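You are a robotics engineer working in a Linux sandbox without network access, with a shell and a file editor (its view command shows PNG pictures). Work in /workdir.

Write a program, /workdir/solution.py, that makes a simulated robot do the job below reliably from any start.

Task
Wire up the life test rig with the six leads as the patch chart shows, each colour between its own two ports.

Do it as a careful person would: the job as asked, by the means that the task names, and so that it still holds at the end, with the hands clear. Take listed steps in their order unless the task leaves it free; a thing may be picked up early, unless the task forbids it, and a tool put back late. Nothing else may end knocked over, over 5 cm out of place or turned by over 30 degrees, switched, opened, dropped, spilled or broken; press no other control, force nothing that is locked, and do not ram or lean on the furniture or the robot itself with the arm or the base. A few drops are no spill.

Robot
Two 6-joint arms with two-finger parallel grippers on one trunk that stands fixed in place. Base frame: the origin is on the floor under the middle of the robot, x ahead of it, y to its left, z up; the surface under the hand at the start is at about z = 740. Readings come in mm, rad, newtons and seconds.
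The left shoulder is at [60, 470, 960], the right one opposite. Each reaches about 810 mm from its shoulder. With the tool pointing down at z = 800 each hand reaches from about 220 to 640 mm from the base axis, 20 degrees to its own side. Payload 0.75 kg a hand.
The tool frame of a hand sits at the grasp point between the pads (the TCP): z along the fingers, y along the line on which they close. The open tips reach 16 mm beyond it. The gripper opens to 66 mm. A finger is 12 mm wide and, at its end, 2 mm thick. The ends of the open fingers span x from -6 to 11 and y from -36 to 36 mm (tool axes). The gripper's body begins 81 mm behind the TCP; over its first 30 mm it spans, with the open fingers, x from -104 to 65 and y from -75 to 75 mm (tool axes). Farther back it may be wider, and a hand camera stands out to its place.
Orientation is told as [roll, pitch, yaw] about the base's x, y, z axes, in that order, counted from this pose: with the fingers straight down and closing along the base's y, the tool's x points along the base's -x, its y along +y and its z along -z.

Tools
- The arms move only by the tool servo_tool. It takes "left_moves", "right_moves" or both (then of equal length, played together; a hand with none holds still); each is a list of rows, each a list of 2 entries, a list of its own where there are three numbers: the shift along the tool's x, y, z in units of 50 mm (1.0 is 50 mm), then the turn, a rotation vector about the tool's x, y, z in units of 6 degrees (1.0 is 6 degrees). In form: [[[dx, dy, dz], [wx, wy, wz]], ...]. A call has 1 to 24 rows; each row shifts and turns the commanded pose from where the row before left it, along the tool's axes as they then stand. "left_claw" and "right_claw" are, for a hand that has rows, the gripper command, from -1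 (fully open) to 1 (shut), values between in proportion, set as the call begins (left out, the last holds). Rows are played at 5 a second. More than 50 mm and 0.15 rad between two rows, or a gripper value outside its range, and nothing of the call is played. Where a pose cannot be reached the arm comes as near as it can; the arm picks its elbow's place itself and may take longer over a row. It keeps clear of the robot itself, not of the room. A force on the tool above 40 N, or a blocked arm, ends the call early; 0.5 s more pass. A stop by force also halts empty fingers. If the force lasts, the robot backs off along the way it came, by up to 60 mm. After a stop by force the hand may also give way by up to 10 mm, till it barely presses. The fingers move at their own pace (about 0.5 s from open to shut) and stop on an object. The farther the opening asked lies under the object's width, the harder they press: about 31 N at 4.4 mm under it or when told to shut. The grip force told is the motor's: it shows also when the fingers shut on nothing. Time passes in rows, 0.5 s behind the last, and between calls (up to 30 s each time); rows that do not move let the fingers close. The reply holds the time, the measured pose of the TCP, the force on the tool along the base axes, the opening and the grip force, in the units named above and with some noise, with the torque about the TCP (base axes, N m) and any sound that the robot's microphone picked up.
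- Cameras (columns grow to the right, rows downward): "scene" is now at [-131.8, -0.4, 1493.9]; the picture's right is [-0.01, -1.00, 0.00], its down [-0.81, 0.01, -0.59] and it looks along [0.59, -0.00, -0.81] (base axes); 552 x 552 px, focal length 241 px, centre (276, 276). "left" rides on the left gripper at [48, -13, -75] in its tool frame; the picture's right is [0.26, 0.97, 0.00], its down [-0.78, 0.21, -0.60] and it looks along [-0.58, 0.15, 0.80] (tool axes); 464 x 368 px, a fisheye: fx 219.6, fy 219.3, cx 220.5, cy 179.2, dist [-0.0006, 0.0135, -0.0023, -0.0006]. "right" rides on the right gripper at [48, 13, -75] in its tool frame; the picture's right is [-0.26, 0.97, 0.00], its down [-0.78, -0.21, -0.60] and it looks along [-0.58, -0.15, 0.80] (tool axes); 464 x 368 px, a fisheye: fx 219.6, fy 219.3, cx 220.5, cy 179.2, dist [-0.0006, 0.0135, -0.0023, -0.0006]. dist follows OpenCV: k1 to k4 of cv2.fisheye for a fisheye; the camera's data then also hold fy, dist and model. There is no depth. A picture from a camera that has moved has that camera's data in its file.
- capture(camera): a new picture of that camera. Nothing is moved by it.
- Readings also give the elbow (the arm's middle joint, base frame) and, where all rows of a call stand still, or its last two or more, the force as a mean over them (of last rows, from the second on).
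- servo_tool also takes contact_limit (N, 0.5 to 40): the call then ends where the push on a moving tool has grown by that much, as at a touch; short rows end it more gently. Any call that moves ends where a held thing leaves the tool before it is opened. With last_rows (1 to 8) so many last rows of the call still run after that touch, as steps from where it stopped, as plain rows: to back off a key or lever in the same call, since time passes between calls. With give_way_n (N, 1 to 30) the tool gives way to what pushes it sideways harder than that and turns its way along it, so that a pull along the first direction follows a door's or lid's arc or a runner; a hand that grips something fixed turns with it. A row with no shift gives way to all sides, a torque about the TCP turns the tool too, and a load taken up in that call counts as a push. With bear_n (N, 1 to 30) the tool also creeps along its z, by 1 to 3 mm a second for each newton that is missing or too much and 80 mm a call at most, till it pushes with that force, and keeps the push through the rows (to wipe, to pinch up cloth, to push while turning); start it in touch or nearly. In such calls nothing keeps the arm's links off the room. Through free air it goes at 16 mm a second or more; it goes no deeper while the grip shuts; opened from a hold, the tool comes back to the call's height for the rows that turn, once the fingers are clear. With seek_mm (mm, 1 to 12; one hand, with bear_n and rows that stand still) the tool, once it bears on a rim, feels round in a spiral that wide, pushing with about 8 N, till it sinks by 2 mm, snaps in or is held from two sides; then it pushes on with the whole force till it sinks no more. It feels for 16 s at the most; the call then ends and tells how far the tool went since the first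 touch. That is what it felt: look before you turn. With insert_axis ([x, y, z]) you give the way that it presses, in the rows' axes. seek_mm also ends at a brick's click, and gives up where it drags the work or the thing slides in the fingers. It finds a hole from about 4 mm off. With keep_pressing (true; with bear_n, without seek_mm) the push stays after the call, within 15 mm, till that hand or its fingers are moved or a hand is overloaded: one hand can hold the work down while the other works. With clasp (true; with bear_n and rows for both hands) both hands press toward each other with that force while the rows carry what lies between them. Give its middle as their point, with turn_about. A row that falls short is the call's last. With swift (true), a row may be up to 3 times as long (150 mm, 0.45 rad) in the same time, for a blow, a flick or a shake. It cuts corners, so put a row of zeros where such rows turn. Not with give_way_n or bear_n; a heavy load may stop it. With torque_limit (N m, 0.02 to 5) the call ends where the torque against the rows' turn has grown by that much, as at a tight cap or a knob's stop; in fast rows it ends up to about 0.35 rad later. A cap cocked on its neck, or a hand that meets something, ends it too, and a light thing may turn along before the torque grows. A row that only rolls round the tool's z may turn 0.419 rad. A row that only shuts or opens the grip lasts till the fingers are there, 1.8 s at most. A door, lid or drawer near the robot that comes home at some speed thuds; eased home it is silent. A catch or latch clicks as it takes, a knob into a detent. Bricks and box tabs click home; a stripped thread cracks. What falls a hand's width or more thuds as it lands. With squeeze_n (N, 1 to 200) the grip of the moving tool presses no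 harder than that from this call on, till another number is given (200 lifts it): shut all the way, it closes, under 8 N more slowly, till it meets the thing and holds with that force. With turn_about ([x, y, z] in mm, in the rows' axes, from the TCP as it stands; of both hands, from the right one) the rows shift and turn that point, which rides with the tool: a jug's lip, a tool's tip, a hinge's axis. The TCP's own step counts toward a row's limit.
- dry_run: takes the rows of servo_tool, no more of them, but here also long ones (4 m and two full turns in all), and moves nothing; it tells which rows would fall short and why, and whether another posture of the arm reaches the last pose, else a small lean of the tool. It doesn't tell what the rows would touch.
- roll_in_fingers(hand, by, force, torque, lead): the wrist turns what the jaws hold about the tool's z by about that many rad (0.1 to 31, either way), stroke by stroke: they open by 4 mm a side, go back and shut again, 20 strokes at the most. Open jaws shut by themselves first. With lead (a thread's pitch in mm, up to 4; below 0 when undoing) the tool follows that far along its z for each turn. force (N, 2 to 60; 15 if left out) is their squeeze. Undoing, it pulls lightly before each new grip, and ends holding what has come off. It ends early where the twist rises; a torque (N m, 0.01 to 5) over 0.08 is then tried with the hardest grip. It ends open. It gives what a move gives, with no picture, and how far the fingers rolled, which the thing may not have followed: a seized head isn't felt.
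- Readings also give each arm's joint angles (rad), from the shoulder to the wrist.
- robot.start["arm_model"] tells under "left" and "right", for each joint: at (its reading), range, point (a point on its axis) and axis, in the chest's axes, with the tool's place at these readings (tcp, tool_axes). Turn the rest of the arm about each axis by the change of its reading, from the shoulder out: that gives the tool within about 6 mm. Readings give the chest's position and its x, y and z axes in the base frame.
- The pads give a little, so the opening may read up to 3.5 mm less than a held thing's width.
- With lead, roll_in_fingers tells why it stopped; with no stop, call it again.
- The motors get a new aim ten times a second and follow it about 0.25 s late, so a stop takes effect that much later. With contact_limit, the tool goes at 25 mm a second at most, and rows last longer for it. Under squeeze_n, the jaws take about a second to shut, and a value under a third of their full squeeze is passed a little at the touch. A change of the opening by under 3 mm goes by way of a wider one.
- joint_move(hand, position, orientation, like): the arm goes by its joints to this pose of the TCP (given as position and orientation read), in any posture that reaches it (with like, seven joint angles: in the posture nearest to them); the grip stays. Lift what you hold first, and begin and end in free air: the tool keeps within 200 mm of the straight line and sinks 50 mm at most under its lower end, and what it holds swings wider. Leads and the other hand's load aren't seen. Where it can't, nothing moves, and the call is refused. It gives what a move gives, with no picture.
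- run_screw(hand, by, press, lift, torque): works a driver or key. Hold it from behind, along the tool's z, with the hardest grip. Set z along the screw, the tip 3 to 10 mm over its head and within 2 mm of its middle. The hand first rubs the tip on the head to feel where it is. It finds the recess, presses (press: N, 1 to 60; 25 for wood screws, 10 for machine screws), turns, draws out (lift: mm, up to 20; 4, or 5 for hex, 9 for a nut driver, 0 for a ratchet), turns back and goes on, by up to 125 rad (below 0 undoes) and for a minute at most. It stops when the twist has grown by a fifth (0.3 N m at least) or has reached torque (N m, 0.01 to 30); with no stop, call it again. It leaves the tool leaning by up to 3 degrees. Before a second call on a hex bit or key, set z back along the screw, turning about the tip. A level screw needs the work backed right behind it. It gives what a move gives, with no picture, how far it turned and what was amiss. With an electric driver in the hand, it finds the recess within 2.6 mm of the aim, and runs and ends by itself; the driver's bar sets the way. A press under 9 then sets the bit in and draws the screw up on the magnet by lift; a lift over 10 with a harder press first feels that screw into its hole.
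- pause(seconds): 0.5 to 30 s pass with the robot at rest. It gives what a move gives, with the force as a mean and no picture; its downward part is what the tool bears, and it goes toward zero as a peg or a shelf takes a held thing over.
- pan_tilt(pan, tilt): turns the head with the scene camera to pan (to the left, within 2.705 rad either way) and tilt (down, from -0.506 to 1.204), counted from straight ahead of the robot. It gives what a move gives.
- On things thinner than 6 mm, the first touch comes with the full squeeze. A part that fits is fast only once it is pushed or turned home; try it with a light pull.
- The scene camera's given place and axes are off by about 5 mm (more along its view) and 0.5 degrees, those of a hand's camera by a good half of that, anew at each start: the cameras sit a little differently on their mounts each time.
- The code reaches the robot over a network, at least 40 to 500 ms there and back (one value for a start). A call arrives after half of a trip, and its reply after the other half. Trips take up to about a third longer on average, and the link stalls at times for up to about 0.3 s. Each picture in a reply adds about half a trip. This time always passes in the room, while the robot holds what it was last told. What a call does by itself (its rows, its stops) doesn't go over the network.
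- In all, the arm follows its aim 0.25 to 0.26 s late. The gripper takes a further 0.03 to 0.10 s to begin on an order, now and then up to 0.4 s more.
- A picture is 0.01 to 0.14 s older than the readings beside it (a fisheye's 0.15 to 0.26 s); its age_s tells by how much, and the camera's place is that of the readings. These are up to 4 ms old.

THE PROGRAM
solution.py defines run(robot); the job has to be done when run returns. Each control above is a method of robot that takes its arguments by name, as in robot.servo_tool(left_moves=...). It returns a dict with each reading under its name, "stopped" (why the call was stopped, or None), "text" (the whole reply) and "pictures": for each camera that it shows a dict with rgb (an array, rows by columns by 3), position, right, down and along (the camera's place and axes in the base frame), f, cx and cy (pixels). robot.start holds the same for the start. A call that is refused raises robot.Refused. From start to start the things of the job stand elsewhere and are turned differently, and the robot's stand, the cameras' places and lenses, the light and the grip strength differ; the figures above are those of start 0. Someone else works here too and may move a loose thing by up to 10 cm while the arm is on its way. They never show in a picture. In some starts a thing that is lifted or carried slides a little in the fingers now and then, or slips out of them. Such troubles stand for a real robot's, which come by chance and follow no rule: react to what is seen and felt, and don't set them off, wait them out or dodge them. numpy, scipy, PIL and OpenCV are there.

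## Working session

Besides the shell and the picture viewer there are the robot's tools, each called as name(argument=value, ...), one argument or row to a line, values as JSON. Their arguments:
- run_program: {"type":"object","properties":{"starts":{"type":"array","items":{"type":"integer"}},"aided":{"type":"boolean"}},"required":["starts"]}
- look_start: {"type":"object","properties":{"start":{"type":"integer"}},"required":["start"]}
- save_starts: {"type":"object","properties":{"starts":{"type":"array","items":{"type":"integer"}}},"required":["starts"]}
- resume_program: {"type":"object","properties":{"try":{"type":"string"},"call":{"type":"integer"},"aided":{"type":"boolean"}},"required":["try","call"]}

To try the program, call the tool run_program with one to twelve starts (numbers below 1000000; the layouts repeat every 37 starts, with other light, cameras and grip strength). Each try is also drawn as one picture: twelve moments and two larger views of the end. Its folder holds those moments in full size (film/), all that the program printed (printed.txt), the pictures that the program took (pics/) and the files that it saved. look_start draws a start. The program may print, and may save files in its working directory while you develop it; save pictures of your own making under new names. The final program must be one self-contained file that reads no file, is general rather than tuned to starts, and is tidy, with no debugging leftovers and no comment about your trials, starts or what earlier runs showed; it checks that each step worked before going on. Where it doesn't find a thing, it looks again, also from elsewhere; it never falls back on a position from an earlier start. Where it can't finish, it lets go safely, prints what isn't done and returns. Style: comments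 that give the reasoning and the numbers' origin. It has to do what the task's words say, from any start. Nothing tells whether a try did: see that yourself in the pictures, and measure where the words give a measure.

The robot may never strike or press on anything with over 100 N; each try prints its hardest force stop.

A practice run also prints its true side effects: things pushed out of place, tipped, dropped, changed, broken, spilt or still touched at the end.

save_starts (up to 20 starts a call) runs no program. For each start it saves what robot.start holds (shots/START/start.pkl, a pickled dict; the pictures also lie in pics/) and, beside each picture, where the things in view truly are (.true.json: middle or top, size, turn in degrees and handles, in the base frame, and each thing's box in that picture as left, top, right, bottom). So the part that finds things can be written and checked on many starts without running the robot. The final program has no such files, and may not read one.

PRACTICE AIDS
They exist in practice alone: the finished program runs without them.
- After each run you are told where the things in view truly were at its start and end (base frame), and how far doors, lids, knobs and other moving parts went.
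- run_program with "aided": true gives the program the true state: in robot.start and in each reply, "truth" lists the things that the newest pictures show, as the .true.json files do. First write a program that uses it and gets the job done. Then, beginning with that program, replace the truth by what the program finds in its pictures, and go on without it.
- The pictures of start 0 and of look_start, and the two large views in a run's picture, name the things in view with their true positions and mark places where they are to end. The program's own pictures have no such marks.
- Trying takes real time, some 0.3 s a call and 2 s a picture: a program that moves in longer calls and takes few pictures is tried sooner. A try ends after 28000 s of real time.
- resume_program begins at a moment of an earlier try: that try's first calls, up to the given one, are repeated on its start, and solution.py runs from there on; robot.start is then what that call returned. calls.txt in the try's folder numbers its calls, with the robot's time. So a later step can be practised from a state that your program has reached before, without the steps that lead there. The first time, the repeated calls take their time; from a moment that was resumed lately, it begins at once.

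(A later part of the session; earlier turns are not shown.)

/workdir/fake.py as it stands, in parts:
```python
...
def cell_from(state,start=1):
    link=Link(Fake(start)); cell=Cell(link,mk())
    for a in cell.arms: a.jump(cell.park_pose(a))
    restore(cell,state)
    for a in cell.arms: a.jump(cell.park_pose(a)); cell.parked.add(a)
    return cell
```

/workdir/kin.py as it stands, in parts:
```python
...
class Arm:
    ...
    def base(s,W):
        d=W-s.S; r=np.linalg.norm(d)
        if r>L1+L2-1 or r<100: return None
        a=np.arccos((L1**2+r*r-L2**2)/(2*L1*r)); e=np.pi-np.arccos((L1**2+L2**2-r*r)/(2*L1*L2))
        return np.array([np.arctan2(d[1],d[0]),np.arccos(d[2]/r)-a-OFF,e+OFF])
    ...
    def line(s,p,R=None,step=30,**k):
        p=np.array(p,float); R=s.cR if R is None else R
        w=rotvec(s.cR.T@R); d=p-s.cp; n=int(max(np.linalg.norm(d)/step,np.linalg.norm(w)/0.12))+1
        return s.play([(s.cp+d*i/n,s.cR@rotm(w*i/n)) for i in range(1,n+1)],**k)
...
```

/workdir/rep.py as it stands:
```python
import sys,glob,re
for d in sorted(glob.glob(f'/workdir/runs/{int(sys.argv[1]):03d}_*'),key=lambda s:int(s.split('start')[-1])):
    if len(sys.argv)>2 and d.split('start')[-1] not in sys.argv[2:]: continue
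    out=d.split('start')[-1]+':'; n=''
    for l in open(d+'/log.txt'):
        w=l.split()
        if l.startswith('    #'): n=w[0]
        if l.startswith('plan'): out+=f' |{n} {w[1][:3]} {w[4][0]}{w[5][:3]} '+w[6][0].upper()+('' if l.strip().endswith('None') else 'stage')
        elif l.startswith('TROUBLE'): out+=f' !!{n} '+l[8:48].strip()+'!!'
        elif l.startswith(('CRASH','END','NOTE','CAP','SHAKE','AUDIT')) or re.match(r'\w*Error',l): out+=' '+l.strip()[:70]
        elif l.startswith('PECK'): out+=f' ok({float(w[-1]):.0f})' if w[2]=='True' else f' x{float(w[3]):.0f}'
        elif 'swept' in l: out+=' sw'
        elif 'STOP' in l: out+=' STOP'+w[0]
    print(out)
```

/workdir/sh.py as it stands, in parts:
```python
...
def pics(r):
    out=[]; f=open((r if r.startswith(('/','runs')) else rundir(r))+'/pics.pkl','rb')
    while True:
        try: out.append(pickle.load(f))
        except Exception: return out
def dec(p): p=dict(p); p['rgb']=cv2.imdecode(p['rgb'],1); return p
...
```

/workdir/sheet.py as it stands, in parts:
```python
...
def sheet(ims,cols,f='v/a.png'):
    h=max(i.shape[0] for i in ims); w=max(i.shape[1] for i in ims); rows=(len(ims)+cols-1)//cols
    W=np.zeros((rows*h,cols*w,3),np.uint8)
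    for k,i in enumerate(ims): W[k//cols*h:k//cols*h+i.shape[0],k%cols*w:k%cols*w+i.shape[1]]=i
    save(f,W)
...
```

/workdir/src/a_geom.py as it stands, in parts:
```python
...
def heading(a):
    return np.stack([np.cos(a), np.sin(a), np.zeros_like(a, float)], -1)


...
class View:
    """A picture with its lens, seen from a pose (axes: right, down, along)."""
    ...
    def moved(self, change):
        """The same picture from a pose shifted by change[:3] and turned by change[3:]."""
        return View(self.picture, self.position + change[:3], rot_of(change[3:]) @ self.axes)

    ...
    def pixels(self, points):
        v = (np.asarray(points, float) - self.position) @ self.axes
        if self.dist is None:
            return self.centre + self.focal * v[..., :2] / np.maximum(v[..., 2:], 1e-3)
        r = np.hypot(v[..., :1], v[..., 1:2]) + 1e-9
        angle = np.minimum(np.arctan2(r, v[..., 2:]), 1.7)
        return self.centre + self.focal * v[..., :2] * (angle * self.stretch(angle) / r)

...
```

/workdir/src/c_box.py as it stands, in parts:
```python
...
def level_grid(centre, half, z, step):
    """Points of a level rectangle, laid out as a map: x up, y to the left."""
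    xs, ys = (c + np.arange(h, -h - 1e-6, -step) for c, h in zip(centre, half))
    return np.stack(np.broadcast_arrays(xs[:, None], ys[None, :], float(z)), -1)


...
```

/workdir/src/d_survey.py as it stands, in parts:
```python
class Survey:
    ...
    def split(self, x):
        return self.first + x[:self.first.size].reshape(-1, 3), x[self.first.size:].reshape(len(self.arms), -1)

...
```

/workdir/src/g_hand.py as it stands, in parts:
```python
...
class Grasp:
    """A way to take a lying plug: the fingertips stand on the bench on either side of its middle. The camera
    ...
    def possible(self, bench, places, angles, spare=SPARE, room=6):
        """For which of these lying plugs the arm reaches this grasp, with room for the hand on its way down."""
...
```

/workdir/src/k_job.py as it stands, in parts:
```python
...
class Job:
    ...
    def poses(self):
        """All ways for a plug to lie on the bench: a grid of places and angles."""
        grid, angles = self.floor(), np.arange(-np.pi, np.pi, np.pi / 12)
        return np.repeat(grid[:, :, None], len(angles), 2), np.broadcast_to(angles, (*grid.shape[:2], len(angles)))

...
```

View /workdir/start0/pics/000_scene.png

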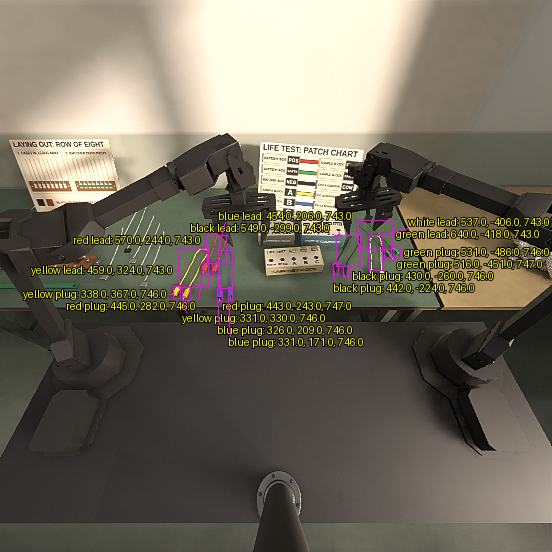

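```bash
cd /workdir && cat t_cov.py t_stg.py fake.py t_smoke.py | head -120; python rep.py 28
```

```text
from pk import *
D=pickle.load(open('ins.pkl','rb')); ims=[]
for x in sorted(D,key=lambda x:x['sight']['job'].split()[3:5]):
    w=x['sight']['job'].split()
    if w[4] in('NEG',) or not x['run'].startswith('28'): continue
    p=dec(x['sight']); v=View(p,*p['view'])
    for b,y in zip(B,p['boxes']): b.pose=y
    g=[b for b in B if b.name==w[3]][0].port(w[4])+x['goal']; c=v.pixels(g).astype(int)
    im=np.zeros((70,96,3),np.uint8); s=p['rgb'][max(c[1]-30,0):c[1]+40,max(c[0]-48,0):c[0]+48]; im[:len(s),:s.shape[1]]=s
    im=cv2.resize(im[::-1,::-1],None,fx=1.2,fy=1.2,interpolation=cv2.INTER_CUBIC); cv2.putText(im,f"{x['run'][3:]} {x['k']+1} {w[3][0]}{w[4][:2]}"+('' if x['pecks'] and x['pecks'][-1]['ok'] else ' X'),(2,10),0,0.36,(0,255,255),1); ims.append(im)
print(len(ims)); sheet(ims,12)
from pk import *
# top views of what staging left: the inspect picture after each staging
run,kind=sys.argv[1],sys.argv[2]; ims=[]
for d in sorted(glob.glob(f'runs/{int(run):03d}_*')):
    r=run+'_'+d.split('start')[1]; P=pics(r); want=None
    for l in open(d+'/log.txt'):
        w=l.replace('(',' ').replace(')',' ').replace('[',' ').split()
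        if l.startswith('plan'):
            free=not any(f for f,s in zip(P[k]['filled'],['green','red','yellow','blue','white','green','red','black','black','white','yellow','blue']) if s==w[1])
            want=None if w[-1]=='None' or free!=(kind=='free') else (np.array(w[11:14],float),w[6][0],float(w[10]))
        if l.startswith('TROUBLE'): want=None
        m=re.match(r'    #(\d+) pic (\d+) \w+ ?(\w*)',l)
        if m:
            k=int(m[2])
            if want and m[3]=='inspect':
                p=dec(P[k]); v=View(p,*p['view']); x,y,a=want[0]
                g=level_grid((-45,0),(110,80),746,1.15)@rot_z(a).T+[x,y,0]
                im=v.sample(p['rgb'],g).copy(); cv2.circle(im,(69,56),3,(255,0,255),-1); cv2.putText(im,f"{r[3:]} {k} {want[1]} {want[2]}",(2,11),0,0.4,(0,255,255),1); ims.append(im); want=None
print(len(ims)); sheet(ims[int(sys.argv[3]):][:50],10)
# kinematic stand-in for smoke tests of the planning code (no pictures of its own)
import pickle
from dev import *
import dev
class Fake:
    class Refused(Exception): pass
    def __init__(s,start=1):
        s.start=pickle.load(open(f'/workdir/shots/{start}/start.pkl','rb')); s.r=dict(s.start); s.r['text']=''; s.r['stopped']=None
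        s.sh={h:np.add(s.r['chest position'],s.r['arm_model'][h]['point'][1]) for h in('left','right')}; s.pose={}; s.rowsn=0
    def put(s,h,p,R):
        sign=1 if h=='right' else -1
        q=posture(p-s.sh[h],R); s.pose[h]=(p,R)
        if np.isnan(q).any(): print('fake: unreachable'); return
        yaw,pitch,roll=Rotation.from_matrix(R@tool_axes(0)).as_euler('ZYX')
        s.r=dict(s.r); s.r[h+'_position']=list(p); s.r[h+'_orientation']=[roll,pitch,yaw]; s.r[h+'_joint angles']=[sign*q[0],q[1],0,q[2],sign*q[3],q[4],sign*q[5]]
    def joint_move(s,hand,position,orientation,like=None):
        s.put(hand,np.array(position),tool_axes(orientation[2],orientation[1],orientation[0])); return s.r
    def servo_tool(s,**k):
        for h in('left','right'):
            if h+'_moves' in k:
                p,R=s.pose[h]
                assert 1<=len(k[h+'_moves'])<=24
                for a,b in k[h+'_moves']:
                    assert norm(a)<=1 and norm(b)*rad(6)<=0.15,(a,b)
                    p=p+R@np.array(a)*50; R=R@rot_of(np.array(b)*rad(6)); s.rowsn+=1
                s.put(h,p,R)
                if h+'_claw' in k: s.r[h+'_opening']=max(33*(1-k[h+'_claw']),12)
        s.r['clock']=s.rowsn/5
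        return s.r
def cell_from(state,start=1):
    link=Link(Fake(start)); cell=Cell(link,mk())
    for a in cell.arms: a.jump(cell.park_pose(a))
    restore(cell,state)
    for a in cell.arms: a.jump(cell.park_pose(a)); cell.parked.add(a)
    return cell
from t_reach2 import *
from sh import pics,dec,sheet
import time,sys
class LL:
    def say(s,*a):
        if V: print('   ',*map(fmt,a))
    def keep(s): pass
V=len(sys.argv)>2
dev.L=LL(); ims=[]
COL=dict(red=(255,0,0),green=(0,255,0),blue=(60,120,255),yellow=(255,255,0),white=(255,255,255),black=(0,0,0))
for s in map(int,sys.argv[1].split(',')):
    cell=cell_from(state(s),s); job=Job(cell); cell.link.capture=lambda c:None
    P=[p for p in pics(f'25_{s}') if p['cam']=='scene']; v=View(dec(P[1])).moved(cell.head_shift)
    job.ground=Ground(v,(450,30),(260,600),cell.bench.solids)
    g=level_grid((450,60),(270,620),TABLE+5,2.0); im=np.ascontiguousarray(cv2.remap(v.rgb,v.pixels(g).astype(np.float32),None,cv2.INTER_CUBIC))
    px=lambda p:(int((680-p[1])/2),int((720-p[0])/2))
    def arrow(p,a,c,t=2): cv2.arrowedLine(im,px(p-20*heading(a)),px(p+25*heading(a)),COL[c],t)
    lay0=job.lay
    for col in job.order():
        t=time.process_time(); c0=cell.link.readings['clock']; out=f'{s} {col}'
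        pl=job.ground.plugs(col)[:2]
        try:
          for step in range(5):
            if not job.sockets(col,False): break
            (socket,taker),*later=job.course(col)
            plan=job.plan(pl,job.ground,taker)
            if not plan: out+=' NONE'; break
            plug,grasp,laid=plan
            cell.travel(grasp.arm,grasp.joints(plug,HOVER),opening=JAWS); job.touch_down(grasp,plug); grasp.arm.play([grasp.arm.aim],opening=0); cell.held=grasp
            grip=grasp.grip(plug,*grasp.arm.pose())
            if laid:
                if not job.sockets(col,True): cv2.circle(im,px(job.landing_behind(grasp.arm,plug.place,laid)),4,COL[col],1)
                job.lay(laid); pl=[laid]; out+=f' | {grasp.arm.side[0]} t{grasp.turn:.0f} {grasp.tilt:.1f} lay {fmt(laid.place[:2])} {laid.angle:.1f}'; arrow(laid.place,laid.angle,col,1); continue
            if later:
                landing=job.landing_for_port(col,taker,plug.place,socket,later[0][1]); via=job.paying_out(plug.place,landing,socket.place)
                pl=[Plug(col,landing,bearing(landing-socket.place),1)]; arrow(landing,pl[0].angle,col); out+=f' land {fmt(landing[:2])} d{norm((landing-socket.place)[:2]):.0f}'
            else: via=job.overhead(job.sockets(col,True)[0],socket.place,55)
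            miss=sum(taker.passing(taker.q,p) is None for p in via)
            ins=Insertion(cell,taker,socket,grip); ins.sight=lambda s:None
            ins.approach(via); ins.release(); out+=f' | {taker.side[0]} {socket.box.name[0]}{socket.name} yaw {bearing(taker.pose(ins.posture)[1][:,2]):.2f}'+(f' miss{miss}' if miss else '')
        except Trouble as e: out+=f' TROUBLE {e}'; job.let_go(col)
        print(out,'cpu %.1f sim %.0f'%(time.process_time()-t,cell.link.readings['clock']-c0),flush=True)
    ims.append(im)
sheet(ims,2)
37: |#33 bla bNEG Rstage |#53 bla bNEG R x2 ok(-0) |#96 bla cCOM Rstage |#114 bla cCOM R ok(1) |#148 whi c1 R ok(-0) |#184 whi sC Rstage |#202 whi sC R x2 ok(0) |#245 yel c2 Lstage |#270 yel c2 R x1 x2 x2 x1 x2 x1 !!#333 the plug does not go in!! |#345 yel c2 R x1 ok(1) |#386 yel sA Rstage |#407 yel sA R ok(1) |#441 blu c3 Lstage |#464 blu c3 R !!#480 the panel is not where it was!! |#522 blu c3 R !!#540 the panel is not where it was!! |#582 blu c3 R !!#598 the panel is not where it was!! |#640 blu c3 R !!#658 the panel is not where it was!! |#700 blu c3 R !!#716 the panel is not where it was!! CAP END 6 t 1604.60 cpu 185.57
38: |#37 bla bNEG Rstage |#62 bla bNEG L x2 x1 x1 x1 x1 x1 !!#127 the plug does not go in!! |#139 bla bNEG L |#163 bla bNEG L ok(-0) |#193 bla cCOM Lstage |#211 bla cCOM L x1 x1 x1 x1 x0 x1 !!#274 the plug does not go in!! |#285 bla cCOM L x0 ok(-0) |#330 whi c1 R ok(-1) |#362 whi sC Rstage |#380 whi sC R ok(-1) |#412 yel c2 Lstage |#435 yel c2 Rstage |#455 yel c2 R ok(0) |#487 yel sA R ok(-0) |#518 blu c3 Lstage |#539 blu c3 R ok(0) |#580 blu sB R ok(-0) |#612 red bPOS L !!#623 the fingers closed to 1.6 mm, not on a p!! |#628 red bPOS L STOP#634 x-1 x-2 x-2 x-1 ok(-1) |#699 red sFEE Lstage |#717 red sFEE L x0 ok(0) |#761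 gre bEAR Rstage |#786 gre bEAR Lstage |#806 gre bEAR L x-0 x-0 ok(-1) |#861 gre sEAR Lstage |#879 gre sEAR L ok(-1) END 12 t 1557.30 cpu 131.92
39: |#37 bla bNEG Rstage |#57 bla bNEG Lstage |#79 bla bNEG L |#103 bla bNEG L ok(1) |#135 bla cCOM L |#157 bla cCOM L ok(0) |#186 whi c1 R ok(0) |#219 whi sC Rstage |#237 whi sC R ok(-1) |#271 yel c2 Lstage |#292 yel c2 R |#317 yel c2 R |#341 yel c2 R ok(-1) |#371 yel sA R x1 x1 x1 x1 x1 x1 !!#434 the plug does not go in!! |#445 yel sA R x-1 x-0 ok(-1) |#497 blu c3 Lstage |#518 blu c3 R x0 x0 x0 x-0 x0 ok(1) |#611 blu sB R ok(1) |#643 red bPOS L ok(0) |#676 red sFEE Lstage |#697 red sFEE L x1 ok(1) |#739 gre bEAR Rstage |#762 gre bEAR Rstage |#782 gre bEAR Rstage |#802 gre bEAR Rstage |#822 gre bEAR Rstage |#846 gre bEAR Rstage |#866 gre bEAR Lstage |#892 gre bEAR L x-0 ok(1) |#935 gre sEAR Lstage |#953 gre sEAR L CAP END 11 t 1600.40 cpu 145.20
40: |#37 bla bNEG Rstage |#57 bla bNEG Lstage |#78 bla bNEG L ok(-1) |#110 bla cCOM Lstage |#128 bla cCOM L ok(-1) |#161 whi c1 Rstage |#181 whi c1 R x6 x2 ok(-1) |#250 whi sC Rstage |#268 whi sC R ok(1) |#298 yel c2 Lstage |#319 yel c2 R x2 x2 x2 x2 x2 x2 !!#384 the plug does not go in!! |#396 yel c2 R x2 ok(-0) |#436 yel sA R x-1 x-1 x-1 x-3 sw sw sw x-1 x-0 !!#522 the plug does not go in!! |#533 yel sA R x5 sw sw sw x11 !!#608 the plug does not go in!! |#619 yel sA R x13 STOP#661 STOP#662 STOP#663 |#671 blu c3 Lstage |#696 blu c3 R !!#711 the panel is not where it was!! |#753 blu c3 R !!#770 the panel is not where it was!! |#812 blu c3 R ok(-0) |#851 blu sB Rstage !!#862 something lies under the fingers!! |#867 blu sB Rstage |#886 blu sB R !!#894 something lies under the fingers!! |#900 blu sB R !!#907 something lies under the fingers!! |#913 red bPOS Rstage !!#920 something lies under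 the fingers!! |#925 red bPOS Rstage CAP END 7 t 1602.20 cpu 174.41
41: |#37 bla bNEG Rstage |#60 bla bNEG Lstage |#80 bla bNEG L |#104 bla bNEG L x1 x1 x2 x3 x21 !!#176 the plug does not go in!! |#188 bla bNEG L |#212 bla bNEG L x-0 x-0 ok(0) |#268 bla cCOM Lstage |#287 bla cCOM L x0 x1 ok(-0) |#339 whi c1 R x5 x6 !!#391 the plug does not go in!! |#403 whi c1 R x2 ok(-0) |#447 whi sC Rstage |#465 whi sC R x1 ok(-0) |#508 yel c2 Lstage |#531 yel c2 Rstage |#554 yel c2 R ok(-1) |#586 yel sA R x1 x1 x1 x1 x2 x3 !!#659 the plug does not go in!! |#670 yel sA R ok(-1) |#706 blu c3 Lstage |#729 blu c3 Rstage |#751 blu c3 R x2 ok(-1) |#801 blu sB Rstage |#819 blu sB Rstage |#837 blu sB Rstage |#855 blu sB Rstage |#873 blu sB Rstage |#891 blu sB Rstage |#909 blu sB Rstage |#927 blu sB Rstage |#945 blu sB Rstage |#965 red bPOS L x1 x0 ok(1) |#1011 red sFEE Lstage CAP END 8 t 1603.90 cpu 141.95
42: |#37 bla bNEG Rstage |#57 bla bNEG Lstage |#78 bla bNEG Lstage |#99 bla bNEG L x5 sw x5 !!#154 the plug does not go in!! |#166 bla bNEG L ok(0) |#197 bla cCOM Lstage |#215 bla cCOM L ok(-0) |#247 whi c1 R ok(0) |#279 whi sC Rstage |#297 whi sC R ok(-1) |#328 yel c2 Lstage |#348 yel c2 Rstage |#369 yel c2 R x2 x2 x2 x2 x1 x2 !!#437 the plug does not go in!! |#449 yel c2 R x3 x3 x4 sw x3 x3 x3 !!#536 the plug does not go in!! |#548 yel c2 R x1 x1 x1 x1 x1 x1 !!#616 the plug does not go in!! |#628 yel c2 R ok(-0) |#658 yel sA Rstage |#676 yel sA R x1 ok(-0) |#716 blu c3 Lstage |#736 blu c3 Lstage |#756 blu c3 Rstage |#777 blu c3 R x1 ok(-0) |#822 blu sB Rstage |#840 blu sB R ok(-0) CAP END 8 t 1602.80 cpu 126.24
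43: |#33 bla bNEG Rstage |#55 bla bNEG Lstage |#77 bla bNEG L ok(0) |#109 bla cCOM Lstage |#128 bla cCOM L ok(-0) |#161 whi c1 Rstage |#181 whi c1 R x5 x1 x1 x0 x0 x1 !!#261 the plug does not go in!! |#273 whi c1 R ok(-2) |#308 whi sC Rstage |#326 whi sC R ok(0) |#355 yel c2 Lstage |#380 yel c2 R |#404 yel c2 R ok(-1) |#439 yel sA R !!#443 the plug is gone!! |#449 yel sA Rstage |#467 yel sA R ok(0) |#499 blu c3 Lstage |#524 blu c3 R x2 ok(-1) |#565 blu sB R x1 x1 x1 ok(-0) |#627 red bPOS L ok(-1) |#660 red sFEE Lstage |#678 red sFEE L ok(-1) |#712 gre bEAR Rstage STOP#718 !!#720 something lies under the fingers!! |#725 gre bEAR Rstage STOP#731 !!#733 something lies under the fingers!! |#738 gre bEAR Rstage |#758 gre bEAR Lstage |#779 gre bEAR L x2 ok(0) |#825 gre sEAR Lstage |#843 gre sEAR L CAP END 11 t 1600.70 cpu 133.85
44: |#37 bla bNEG Rstage |#60 bla bNEG Lstage STOP#74 |#80 bla bNEG L x1 x1 x1 x1 x1 x1 !!#148 the plug does not go in!! |#160 bla bNEG L !!#174 the fingers closed to 0.2 mm, not on a p!! |#179 bla bNEG L x0 x0 x0 x0 x-0 x0 !!#245 the plug does not go in!! |#257 bla bNEG L x1 x2 x1 x1 x1 x1 !!#318 the plug does not go in!! |#330 bla bNEG L x-0 x0 x-3 sw sw sw x-3 !!#397 the plug does not go in!! |#411 whi c1 R x2 ok(-1) |#453 whi sC Rstage |#471 whi sC R x2 x2 ok(1) |#525 yel c2 Lstage |#545 yel c2 Lstage STOP#559 |#565 yel c2 Lstage |#585 yel c2 Lstage !!#596 the fingers closed to 0.1 mm, not on a p!! |#601 yel c2 Lstage |#620 yel c2 Lstage STOP#626 !!#628 something lies under the fingers!! |#633 yel c2 Rstage !!#645 the fingers closed to 2.5 mm, not on a p!! |#651 yel c2 Lstage |#672 yel c2 Rstage |#693 yel c2 R !!#696 the plug is gone!! |#701 yel c2 Rstage |#721 yel c2 R |#747 blu c3 Lstage |#767 blu c3 Lstage |#787 blu c3 Lstage |#807 blu c3 R x1 ok(0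) |#853 blu sB Rstage |#871 blu sB R ok(-0) |#904 red bPOS L CAP END 4 t 1601.40 cpu 134.25
45: |#37 bla bNEG Rstage |#57 bla bNEG Lstage |#79 bla bNEG L ok(-0) |#115 bla cCOM L ok(1) |#154 whi c1 Rstage |#174 whi c1 R ok(-1) |#205 whi sC R ok(-1) |#235 yel c2 Lstage |#258 yel c2 Rstage |#278 yel c2 R ok(-0) |#313 yel sA Rstage |#331 yel sA R x2 ok(-1) |#370 blu c3 Lstage STOP#376 !!#378 something lies under the fingers!! |#383 blu c3 Lstage STOP#389 !!#391 something lies under the fingers!! |#396 blu c3 Lstage STOP#402 !!#404 something lies under the fingers!! |#409 blu c3 Lstage STOP#415 !!#417 something lies under the fingers!! |#422 blu c3 Lstage STOP#428 !!#430 something lies under the fingers!! |#435 red bPOS L ok(-1) |#469 red sFEE Lstage |#487 red sFEE L ok(-1) |#522 gre bEAR Rstage |#542 gre bEAR Lstage STOP#558 |#564 gre bEAR L x0 x1 x1 x0 x1 x1 !!#626 the plug does not go in!! |#638 gre bEAR L |#662 gre bEAR L ok(-1) |#697 gre sEAR Lstage |#715 gre sEAR L ok(-0) |#751 blu c3 Lstage STOP#757 !!#759 something lies under the fingers!! |#764 blu c3 Lstage STOP#770 !!#772 something lies under the fingers!! |#777 blu c3 Lstage STOP#783 !!#785 something lies under the fingers!! |#790 blu c3 Lstage STOP#796 !!#798 something lies under the fingers!! |#803 blu c3 Lstage STOP#809 !!#811 something lies under the fingers!! END 10 t 1360.00 cpu 154.54
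46: |#36 bla bNEG Lstage |#58 bla bNEG L x1 ok(-1) |#102 bla cCOM Lstage |#120 bla cCOM Lstage |#138 bla cCOM L ok(-0) |#170 whi c1 Rstage |#190 whi c1 R ok(-1) |#221 whi sC Rstage |#239 whi sC R ok(-1) |#273 yel c2 Lstage |#296 yel c2 R !!#300 the plug is gone!! |#305 yel c2 Rstage |#325 yel c2 R ok(-0) |#358 yel sA Rstage |#376 yel sA R ok(-1) |#411 blu c3 Lstage |#434 blu c3 Rstage |#454 blu c3 R x2 x2 x3 x2 x3 x2 !!#519 the plug does not go in!! |#531 blu c3 R |#555 blu c3 R |#579 blu c3 R x1 x1 ok(-0) |#629 blu sB R ok(-1) |#661 red bPOS L ok(-1) |#695 red sFEE Lstage |#713 red sFEE L ok(-0) |#751 gre bEAR Rstage |#772 gre bEAR Lstage |#793 gre bEAR L |#817 gre bEAR L ok(-1) |#860 gre sEAR L !!#864 the plug lies otherwise than it seemed!! |#869 gre sEAR Lstage |#887 gre sEAR L x-0 x0 x0 x2 x0 x1 !!#947 the plug does not go in!! |#958 gre sEAR L x10 sw sw sw CAP END 11 t 1601.30 cpu 146.76
47: |#37 bla bNEG Rstage |#58 bla bNEG Lstage |#79 bla bNEG L ok(-0) |#110 bla cCOM L ok(-0) |#142 whi c1 R ok(0) |#174 whi sC Rstage |#192 whi sC R |#214 whi sC R |#236 whi sC R |#258 whi sC R |#280 whi sC R |#302 whi sC R x1 x1 x1 x1 x1 ok(1) |#375 yel c2 Lstage |#398 yel c2 Rstage |#419 yel c2 R ok(0) |#450 yel sA R x0 x0 ok(-2) |#503 blu c3 Lstage |#526 blu c3 R x1 x1 x1 x1 x1 x1 !!#590 the plug does not go in!! |#602 blu c3 R x18 !!#642 the plug does not go in!! |#656 blu c3 R |#680 blu c3 R ok(-1) |#711 blu sB Rstage |#729 blu sB R ok(-0) |#763 red bPOS L x1 x0 ok(0) |#817 red sFEE Lstage !!#821 the plug lies otherwise than it seemed!! |#829 red sFEE Lstage |#847 red sFEE L x0 x0 CAP END 9 t 1601.50 cpu 127.04
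48: |#36 bla bNEG Rstage |#56 bla bNEG Lstage |#77 bla bNEG L x4 sw x5 !!#128 the plug does not go in!! |#140 bla bNEG L x3 x3 x4 sw x4 !!#213 the plug does not go in!! |#225 bla bNEG L |#250 bla bNEG L ok(0) |#282 bla cCOM Lstage |#300 bla cCOM Lstage |#318 bla cCOM Lstage |#336 bla cCOM Lstage |#354 bla cCOM L x5 x3 ok(-0) |#427 whi c1 R ok(-1) |#458 whi sC Rstage |#476 whi sC R x1 ok(1) |#520 yel c2 Lstage |#545 yel c2 R STOP#570 !!#570 the hand met something!! |#611 yel c2 R !!#621 the fingers closed to 0.0 mm, not on a p!! !!#626 no plug to be had!! !!#628 no plug to be had!! !!#632 no plug to be had!! |#637 blu c3 Lstage |#660 blu c3 Rstage |#679 blu c3 R x-1 x-5 sw sw sw !!#727 the panel is not where it was!! |#770 blu c3 Rstage !!#778 something lies under the fingers!! |#784 blu c3 R !!#799 the panel is not where it was!! |#844 blu c3 R ok(-0) |#875 blu sB Rstage |#893 blu sB R CAP END 5 t 1601.40 cpu 173.67
```

```bash
cd /workdir && cat t_reach2.py | head -20; cat > t_feas.py <<'EOF'
from fake import *
from sh import pics,dec,sheet
import sys
s=int(sys.argv[1]); st=sorted(glob.glob(f'runs/028_start{s}/state*.pkl'),key=lambda f:int(f.split('state')[-1][:-4]))[0]
cell=cell_from(st,1); job=Job(cell); print('front',cell.front,'chart',cell.bench.chart)
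P=[p for p in pics(f'28_{s}') if p['cam']=='scene']; v=View(dec(P[1])).moved(cell.head_shift)
S=0.9
g=level_grid((470,30),(270,600),TABLE+5,S); base=np.ascontiguousarray(cv2.remap(v.rgb,v.pixels(g).astype(np.float32),None,cv2.INTER_CUBIC))
px=lambda p:(int((630-p[1])/S),int((740-p[0])/S))
places,turns=job.poses(); places=places[::2,::2]; turns=turns[::2,::2]
im=base.copy()
for arm,c,r in zip(cell.arms,((0,255,255),(255,0,255)),((3,10),(11,18))):
    f=Grasp(arm).possible(cell.bench,places.reshape(-1,3),turns.ravel())
    for p,a in zip(places.reshape(-1,3)[f],turns.ravel()[f]): cv2.line(im,px(p+r[0]*heading(a)),px(p+r[1]*heading(a)),c,2,cv2.LINE_AA)
im2=base.copy()
for arm,c,r in zip(cell.arms,((0,255,255),(255,0,255)),((3,10),(11,18))):
    f=np.any([Grasp(arm,t,rad(ti)).possible(cell.bench,places.reshape(-1,3),turns.ravel()) for t in(0,np.pi) for ti in(10,-10,25,-25,37,-37)],0)
    for p,a in zip(places.reshape(-1,3)[f],turns.ravel()[f]): cv2.line(im2,px(p+r[0]*heading(a)),px(p+r[1]*heading(a)),c,2,cv2.LINE_AA)
sheet([im,im2],1)
EOF
python t_feas.py 39
```

```text
from fake import *
import glob
def state(s): return sorted(glob.glob(f'/workdir/runs/025_start{s}/state*.pkl'),key=lambda s:int(s.split('state')[-1][:-4]))[0]
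if __name__=='__main__':
  for s in range(1,13):
    cell=cell_from(state(s),s); out=f'{s:2d} fr {cell.front:.0f} S{fmt(cell.bench.boxes[0].pose[:2])} '
    for k in cell.bench.sockets:
        r=[upright_posture(cell.bench,a,k) for a in cell.arms]
        out+=f' {k.box.name[0]}{k.name[:2]}:'+'/'.join('--' if q is None else '%d'%(m*10) for q,m in r)
    print(out)
front 212.5 chart [628.05 151.98  -0.02]
```

View /workdir/v/a.png

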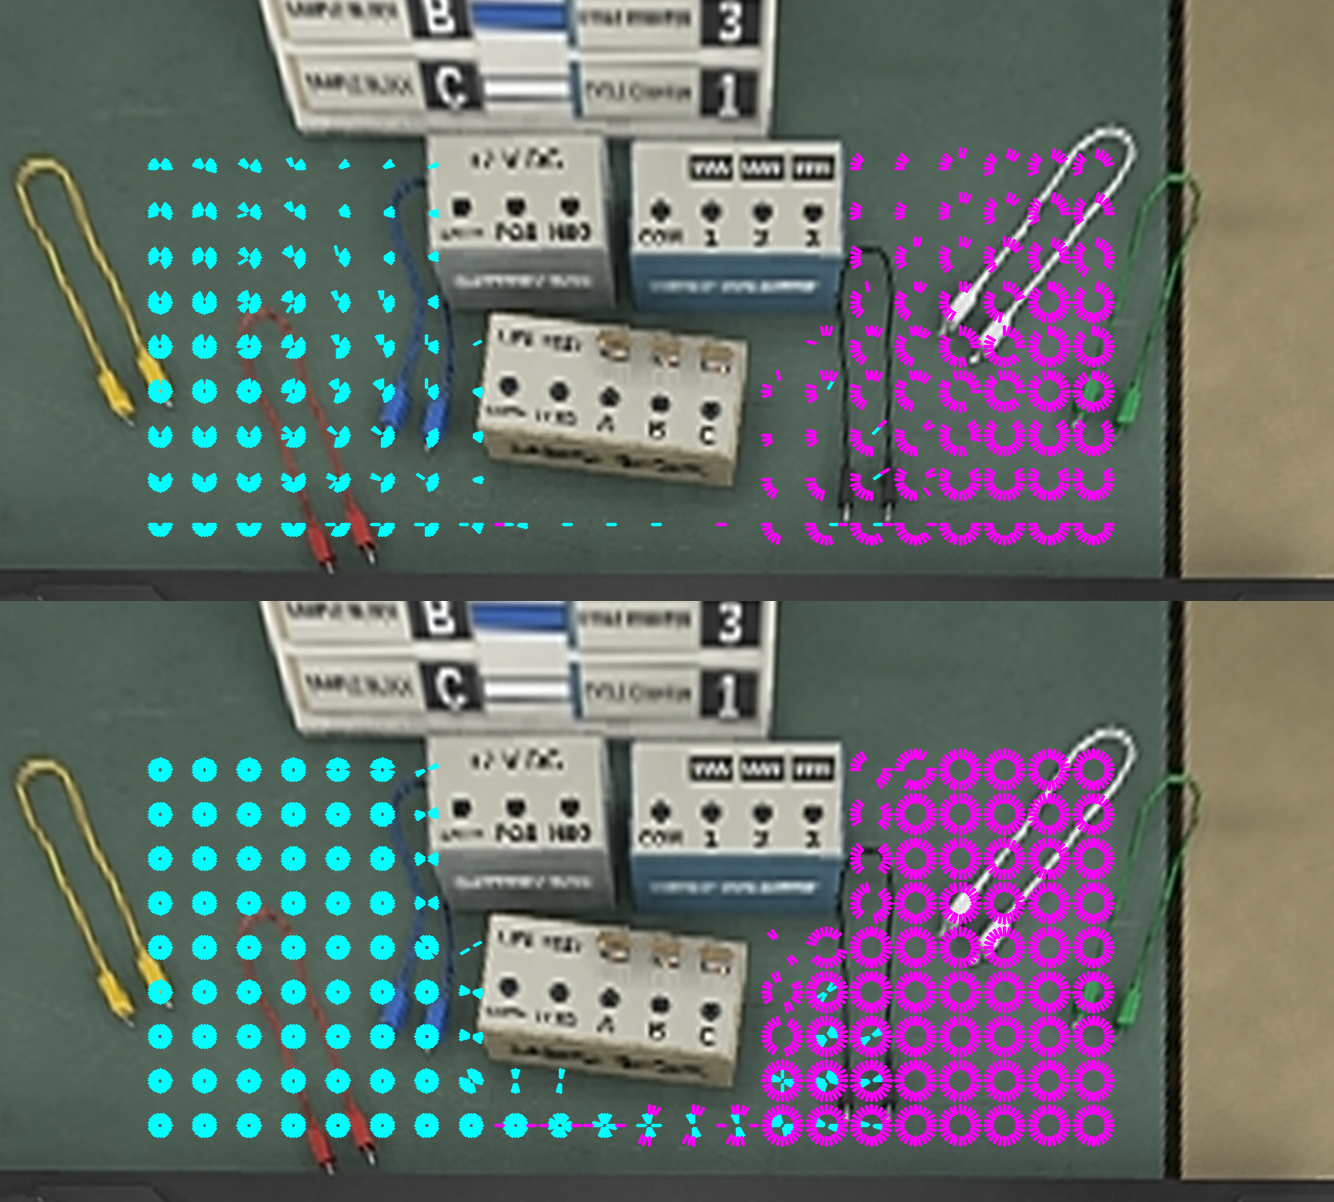

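```bash
cd /workdir && ls shots | tr '\n' ' '; ls runs | sed 's/_start.*//' | sort | uniq -c | tail -8; cat > t_init.py <<'EOF'
from dev import *
from sh import pics,dec,sheet
import sys
ims=[]
for r in sys.argv[1:]:
    P=[p for p in pics(r) if p['cam']=='scene']; v=View(dec(P[0]))
    g=level_grid((450,0),(250,640),TABLE+5,2.0); im=np.ascontiguousarray(cv2.remap(v.rgb,v.pixels(g).astype(np.float32),None,cv2.INTER_CUBIC))
    cv2.putText(im,r,(5,14),0,0.5,(255,255,0),2); ims.append(im)
sheet(ims,2)
EOF
python t_init.py 28_37 28_38 28_39 28_40 28_41 28_42 28_43 28_44 28_45 28_46 28_47 28_48
```

```text
0 1 10 11 12 13 14 15 16 17 18 19 2 20 21 22 23 24 3 4 5 6 7 8 9       1 021
      4 022
      2 023
      4 024
     12 025
      5 026
      4 027
     12 028
```

View /workdir/v/a.png

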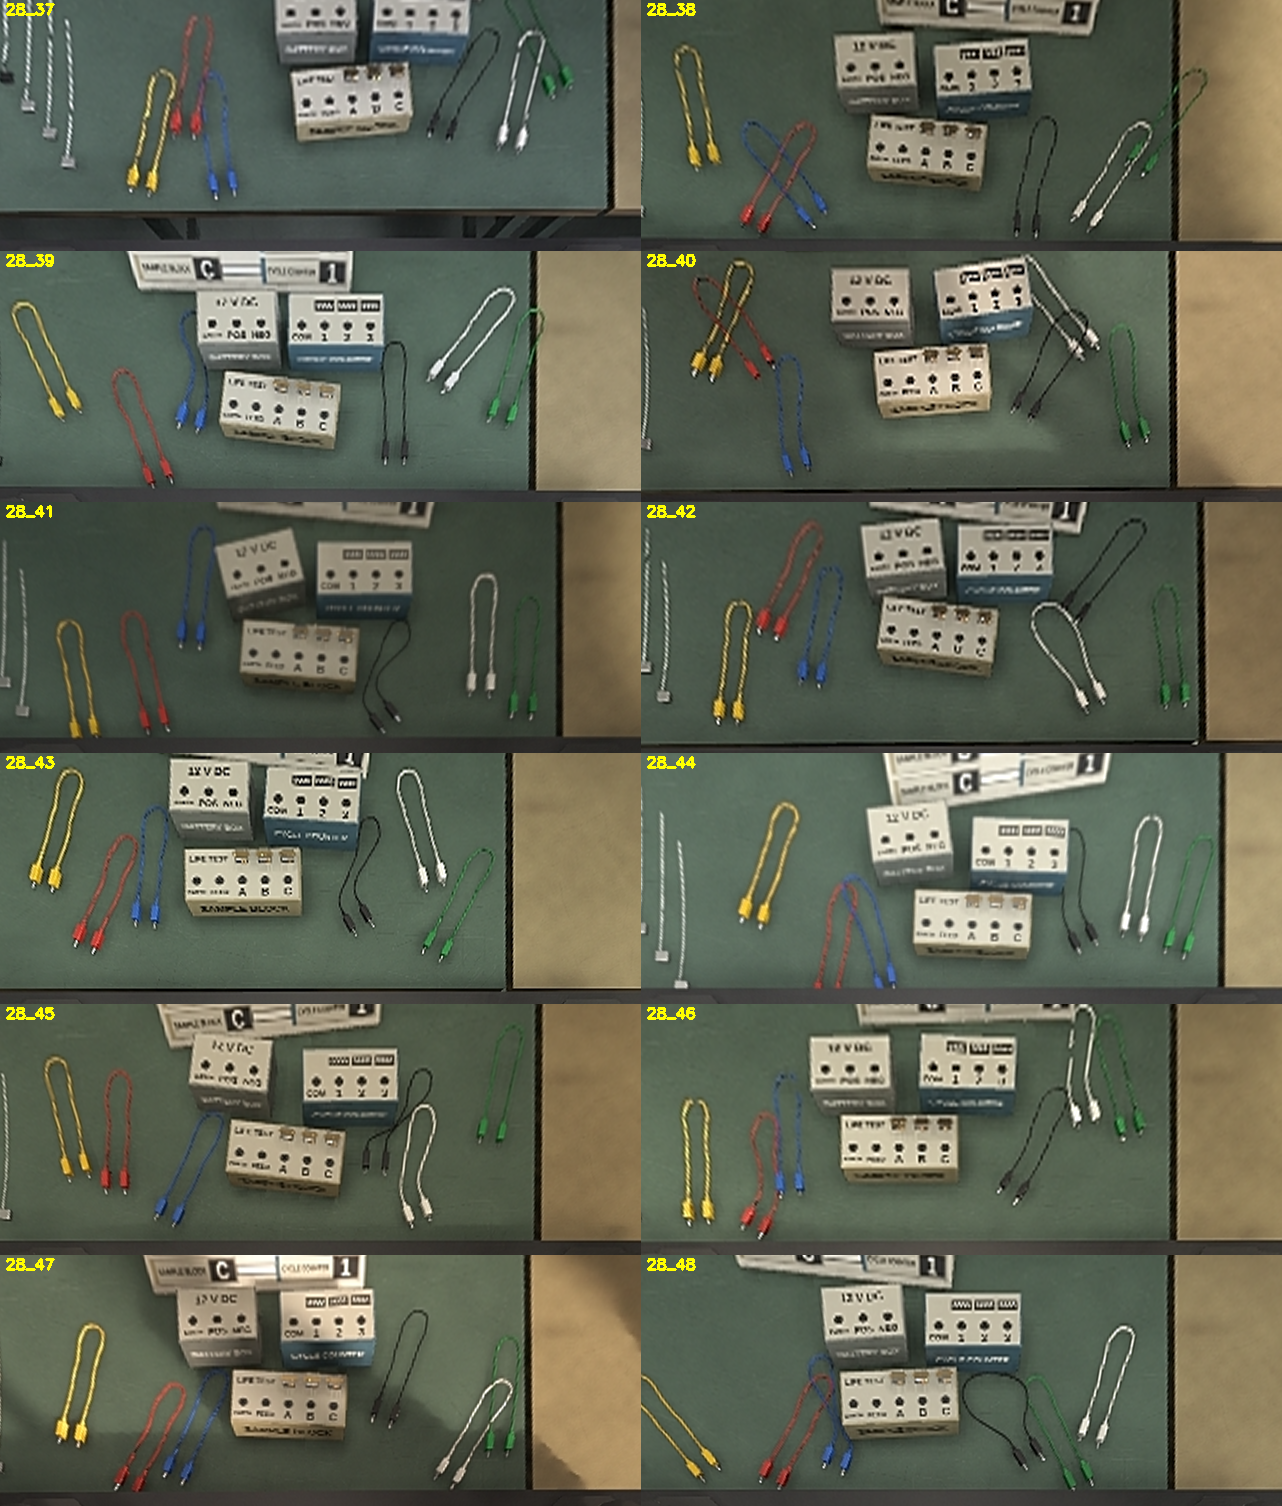

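```bash
cd /workdir && cat > st_lat.py <<'EOF'
import glob,re,numpy as np
np.set_printoptions(precision=1,suppress=True,linewidth=200)
T=[]
for d in sorted(glob.glob('runs/028_*')):
    G={'left':[],'right':[]}; side=None
    for l in open(d+'/log.txt'):
        w=l.replace('(',' ').replace(')',' ').split()
        if l.startswith('plan'): side=w[6]; first=True
        if l.startswith('touch') and first: T.append([float(x) for x in w[1:4]]); first=False
        if l.startswith('grip'): G[side].append(float(w[5]))
    print(d[-2:],*[f'{s} {np.median(G[s]):.1f} sd {np.std(G[s]):.1f}' for s in G])
T=np.array(T); print(len(T),np.percentile(T,[2,16,50,84,98],axis=0))
EOF
python st_lat.py; cat pk.py pk2.py t_pin2.py
```

```text
37 left 0.8 sd 0.0 right -1.0 sd 1.3
38 left -1.6 sd 0.8 right -0.6 sd 0.3
39 left -2.2 sd 0.3 right 0.5 sd 0.6
40 left -0.3 sd 1.3 right 0.4 sd 1.0
41 left 1.3 sd 0.8 right -0.5 sd 0.6
42 left 0.8 sd 0.2 right -0.5 sd 0.8
43 left -0.2 sd 0.7 right 0.5 sd 0.8
44 left 1.0 sd 1.1 right 0.7 sd 0.6
45 left -0.4 sd 0.6 right -0.2 sd 0.3
46 left 0.9 sd 0.8 right -0.6 sd 0.6
47 left -0.0 sd 0.6 right 0.2 sd 1.4
48 left 2.0 sd 1.0 right 0.5 sd 0.5
324 [[-3.4 -4.  -4.9]
 [-1.6 -1.4 -2.7]
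 [-0.2 -0.1 -0.8]
 [ 1.1  1.3  1.4]
 [ 3.1  3.6 13. ]]
import sys,re
from sh import *
from dev import *
def pecks(r):
    """all contact pictures of a run: dicts with picture, outcome"""
    P=pics(r); out=[]; k=None; first=None
    for l in open(rundir(r)+'/log.txt'):
        m=re.match(r'    #(\d+) pic (\d+)',l)
        if m: k=int(m[2])
        if l.startswith('sight goal'): first=k
        if l.startswith('PECK'):
            w=l.replace('(',' ').replace(')',' ').split()
            out.append(dict(run=r,k=k,first=first,p=P[k],p0=P[first],n=int(w[1]),ok=w[2]=='True',depth=float(w[3]),seen=np.array(w[5:8],float),guess=np.array(w[8:11],float)))
    return out
B=mk()
def setup(p):
    p=dec(p); v=View(p,*p['view'])
    for b,x in zip(B,p['boxes']): b.pose=x
    w=p['job'].split(); box=[b for b in B if b.name==w[3]][0]
    loc=None
    for boxes,shift,turn in((B,2,.015),([box],3,.03),(B,4,.04)):
        loc=locate(v,boxes,shift,turn,box)
        if loc and sum(m[0] is box for m in loc[1])>=2: break
    return p,v,box,w[4],loc
def zoom(p,c,S=6,h=34,w=24):
    x0,y0=int(c[0])-w,int(c[1])-h//2
    im=cv2.resize(p['rgb'][y0:y0+2*h-14,x0:x0+2*w],None,fx=S,fy=S,interpolation=cv2.INTER_CUBIC)
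    return im,lambda q:tuple((((np.asarray(q)-[x0,y0]+.5)*S-.5)*16).round().astype(int))
if __name__=='__main__':
    ims=[]
    for a in sys.argv[1:]:
        if '_' in a: P=pics(a); r=a; continue
        for i in (range(*map(int,a.split(':'))) if ':' in a else [int(a)]):
            p,v,box,port,loc=setup(P[i]); col,_,_,tip,al=p['extra']; tcp,ax=p['pose']
            im,f=zoom(p,v.pixels(tcp+ax@tip),4.6)
            g=Grip(tip,al); frame=np.array([g.along,[0,1,0],unit(np.cross([0,1,0],g.along))])
            pts,_=held_edges(np.sign(((v.position-tcp)@ax-g.tip)[1]))
            for e in pts:
                q=v.pixels(tcp+(g.tip+e@frame)@ax.T); cv2.line(im,f(q[0]),f(q[-1]),(255,0,0),1,cv2.LINE_AA,4)
            if loc:
                for R in(2.2,7):
                    q=loc[0].pixels(box.port(port)+R*heading(np.arange(12)*np.pi/6))
                    for x in q: cv2.circle(im,f(x),16,(0,255,0),-1,cv2.LINE_AA,4)
            im=im[::-1,::-1].copy(); cv2.putText(im,f"{r} {i}",(3,12),0,0.45,(255,255,0),1); ims.append(im)
    sheet(ims,6)
from pk import *
ims=[]
for r in sys.argv[1:]:
    P=pics(r)
    for q in pecks(r):
        if q['n']: continue
        k=q['first']
        if P[k-1]['tag']!='grip': continue
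        p0=dec(P[k-1]); v=View(p0,*p0['view']); tcp,ax=p0['pose']; c=v.pixels(tcp+ax@q['p']['extra'][3])
        x0,y0=int(c[0])-18,int(c[1])-12
        two=[]
        for p in(p0,dec(P[k])):
            im=cv2.resize(p['rgb'][y0:y0+84,x0:x0+36+(8 if p['cam']=='right' else 0)][:,:36],None,fx=2.6,fy=2.6,interpolation=cv2.INTER_CUBIC)
            cv2.circle(im,(int((c[0]-x0+.5)*2.6),int((c[1]-y0+.5)*2.6)),1,(255,0,0),-1)
            two.append(im[::-1,::-1])
        im=np.hstack(two+[np.zeros((len(two[0]),6,3),np.uint8)]); cv2.putText(im,f"{r[3:]} {k} {'ok' if q['ok'] else 'X'}",(3,12),0,0.45,(0,255,255),1); ims.append(im)
sheet(ims[:35],7)
from t_pin import *
out=[]; ims=[]
for x in D:
    miss=[q for q in x['pecks'] if not q['ok'] and -2<q['depth']<3 and q['goal'] is not None]
    if not miss: continue
    g0=Grip(*x['grip']['extra'][3:5])
    V=[tool_view(x['sight'])]*2+[tool_view(x['grip']),tool_view(miss[0]['p'])]
    g,d,sh,sc=fit(V,g0,(5,3),np.arange(-.15,.45,.03),.3)
    R=[]
    for q in miss:
        tcp,ax=q['p']['pose']; cam=q['p']['view'][0]; tip=tcp+ax@g.tip; ray=tip-cam; fr=rot_z(bearing(ray))
        # the tip's lowest point stands on the panel
        on=cam+ray*(q['goal'][2]-cam[2])/ray[2]
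        R.append(np.r_[((on-q['goal'])@fr)[:2],norm(on-cam)-norm(ray),((tip-q['goal'])@fr)[2]])
    R=np.array(R); out.append((d,R[0,2],np.median(R[:,2]),x['touch'][2],*sh[:2]))
    print(x['run'],x['k'],x['grip']['job'][:3],'piv %.2f'%d,'deeper',R[:,2].round(1),'on panel',' '.join('%.1f,%.1f'%tuple(r[:2]) for r in R),'OK' if x['pecks'][-1]['ok'] else '')
    ims+=[draw(tool_view(p),g,t) for p,t in((x['sight'],f"{x['run'][3:]} {x['k']} {d:.2f}"),(miss[0]['p'],''))]
pickle.dump(out,open('dep.pkl','wb')); sheet(ims[:60],10)
```

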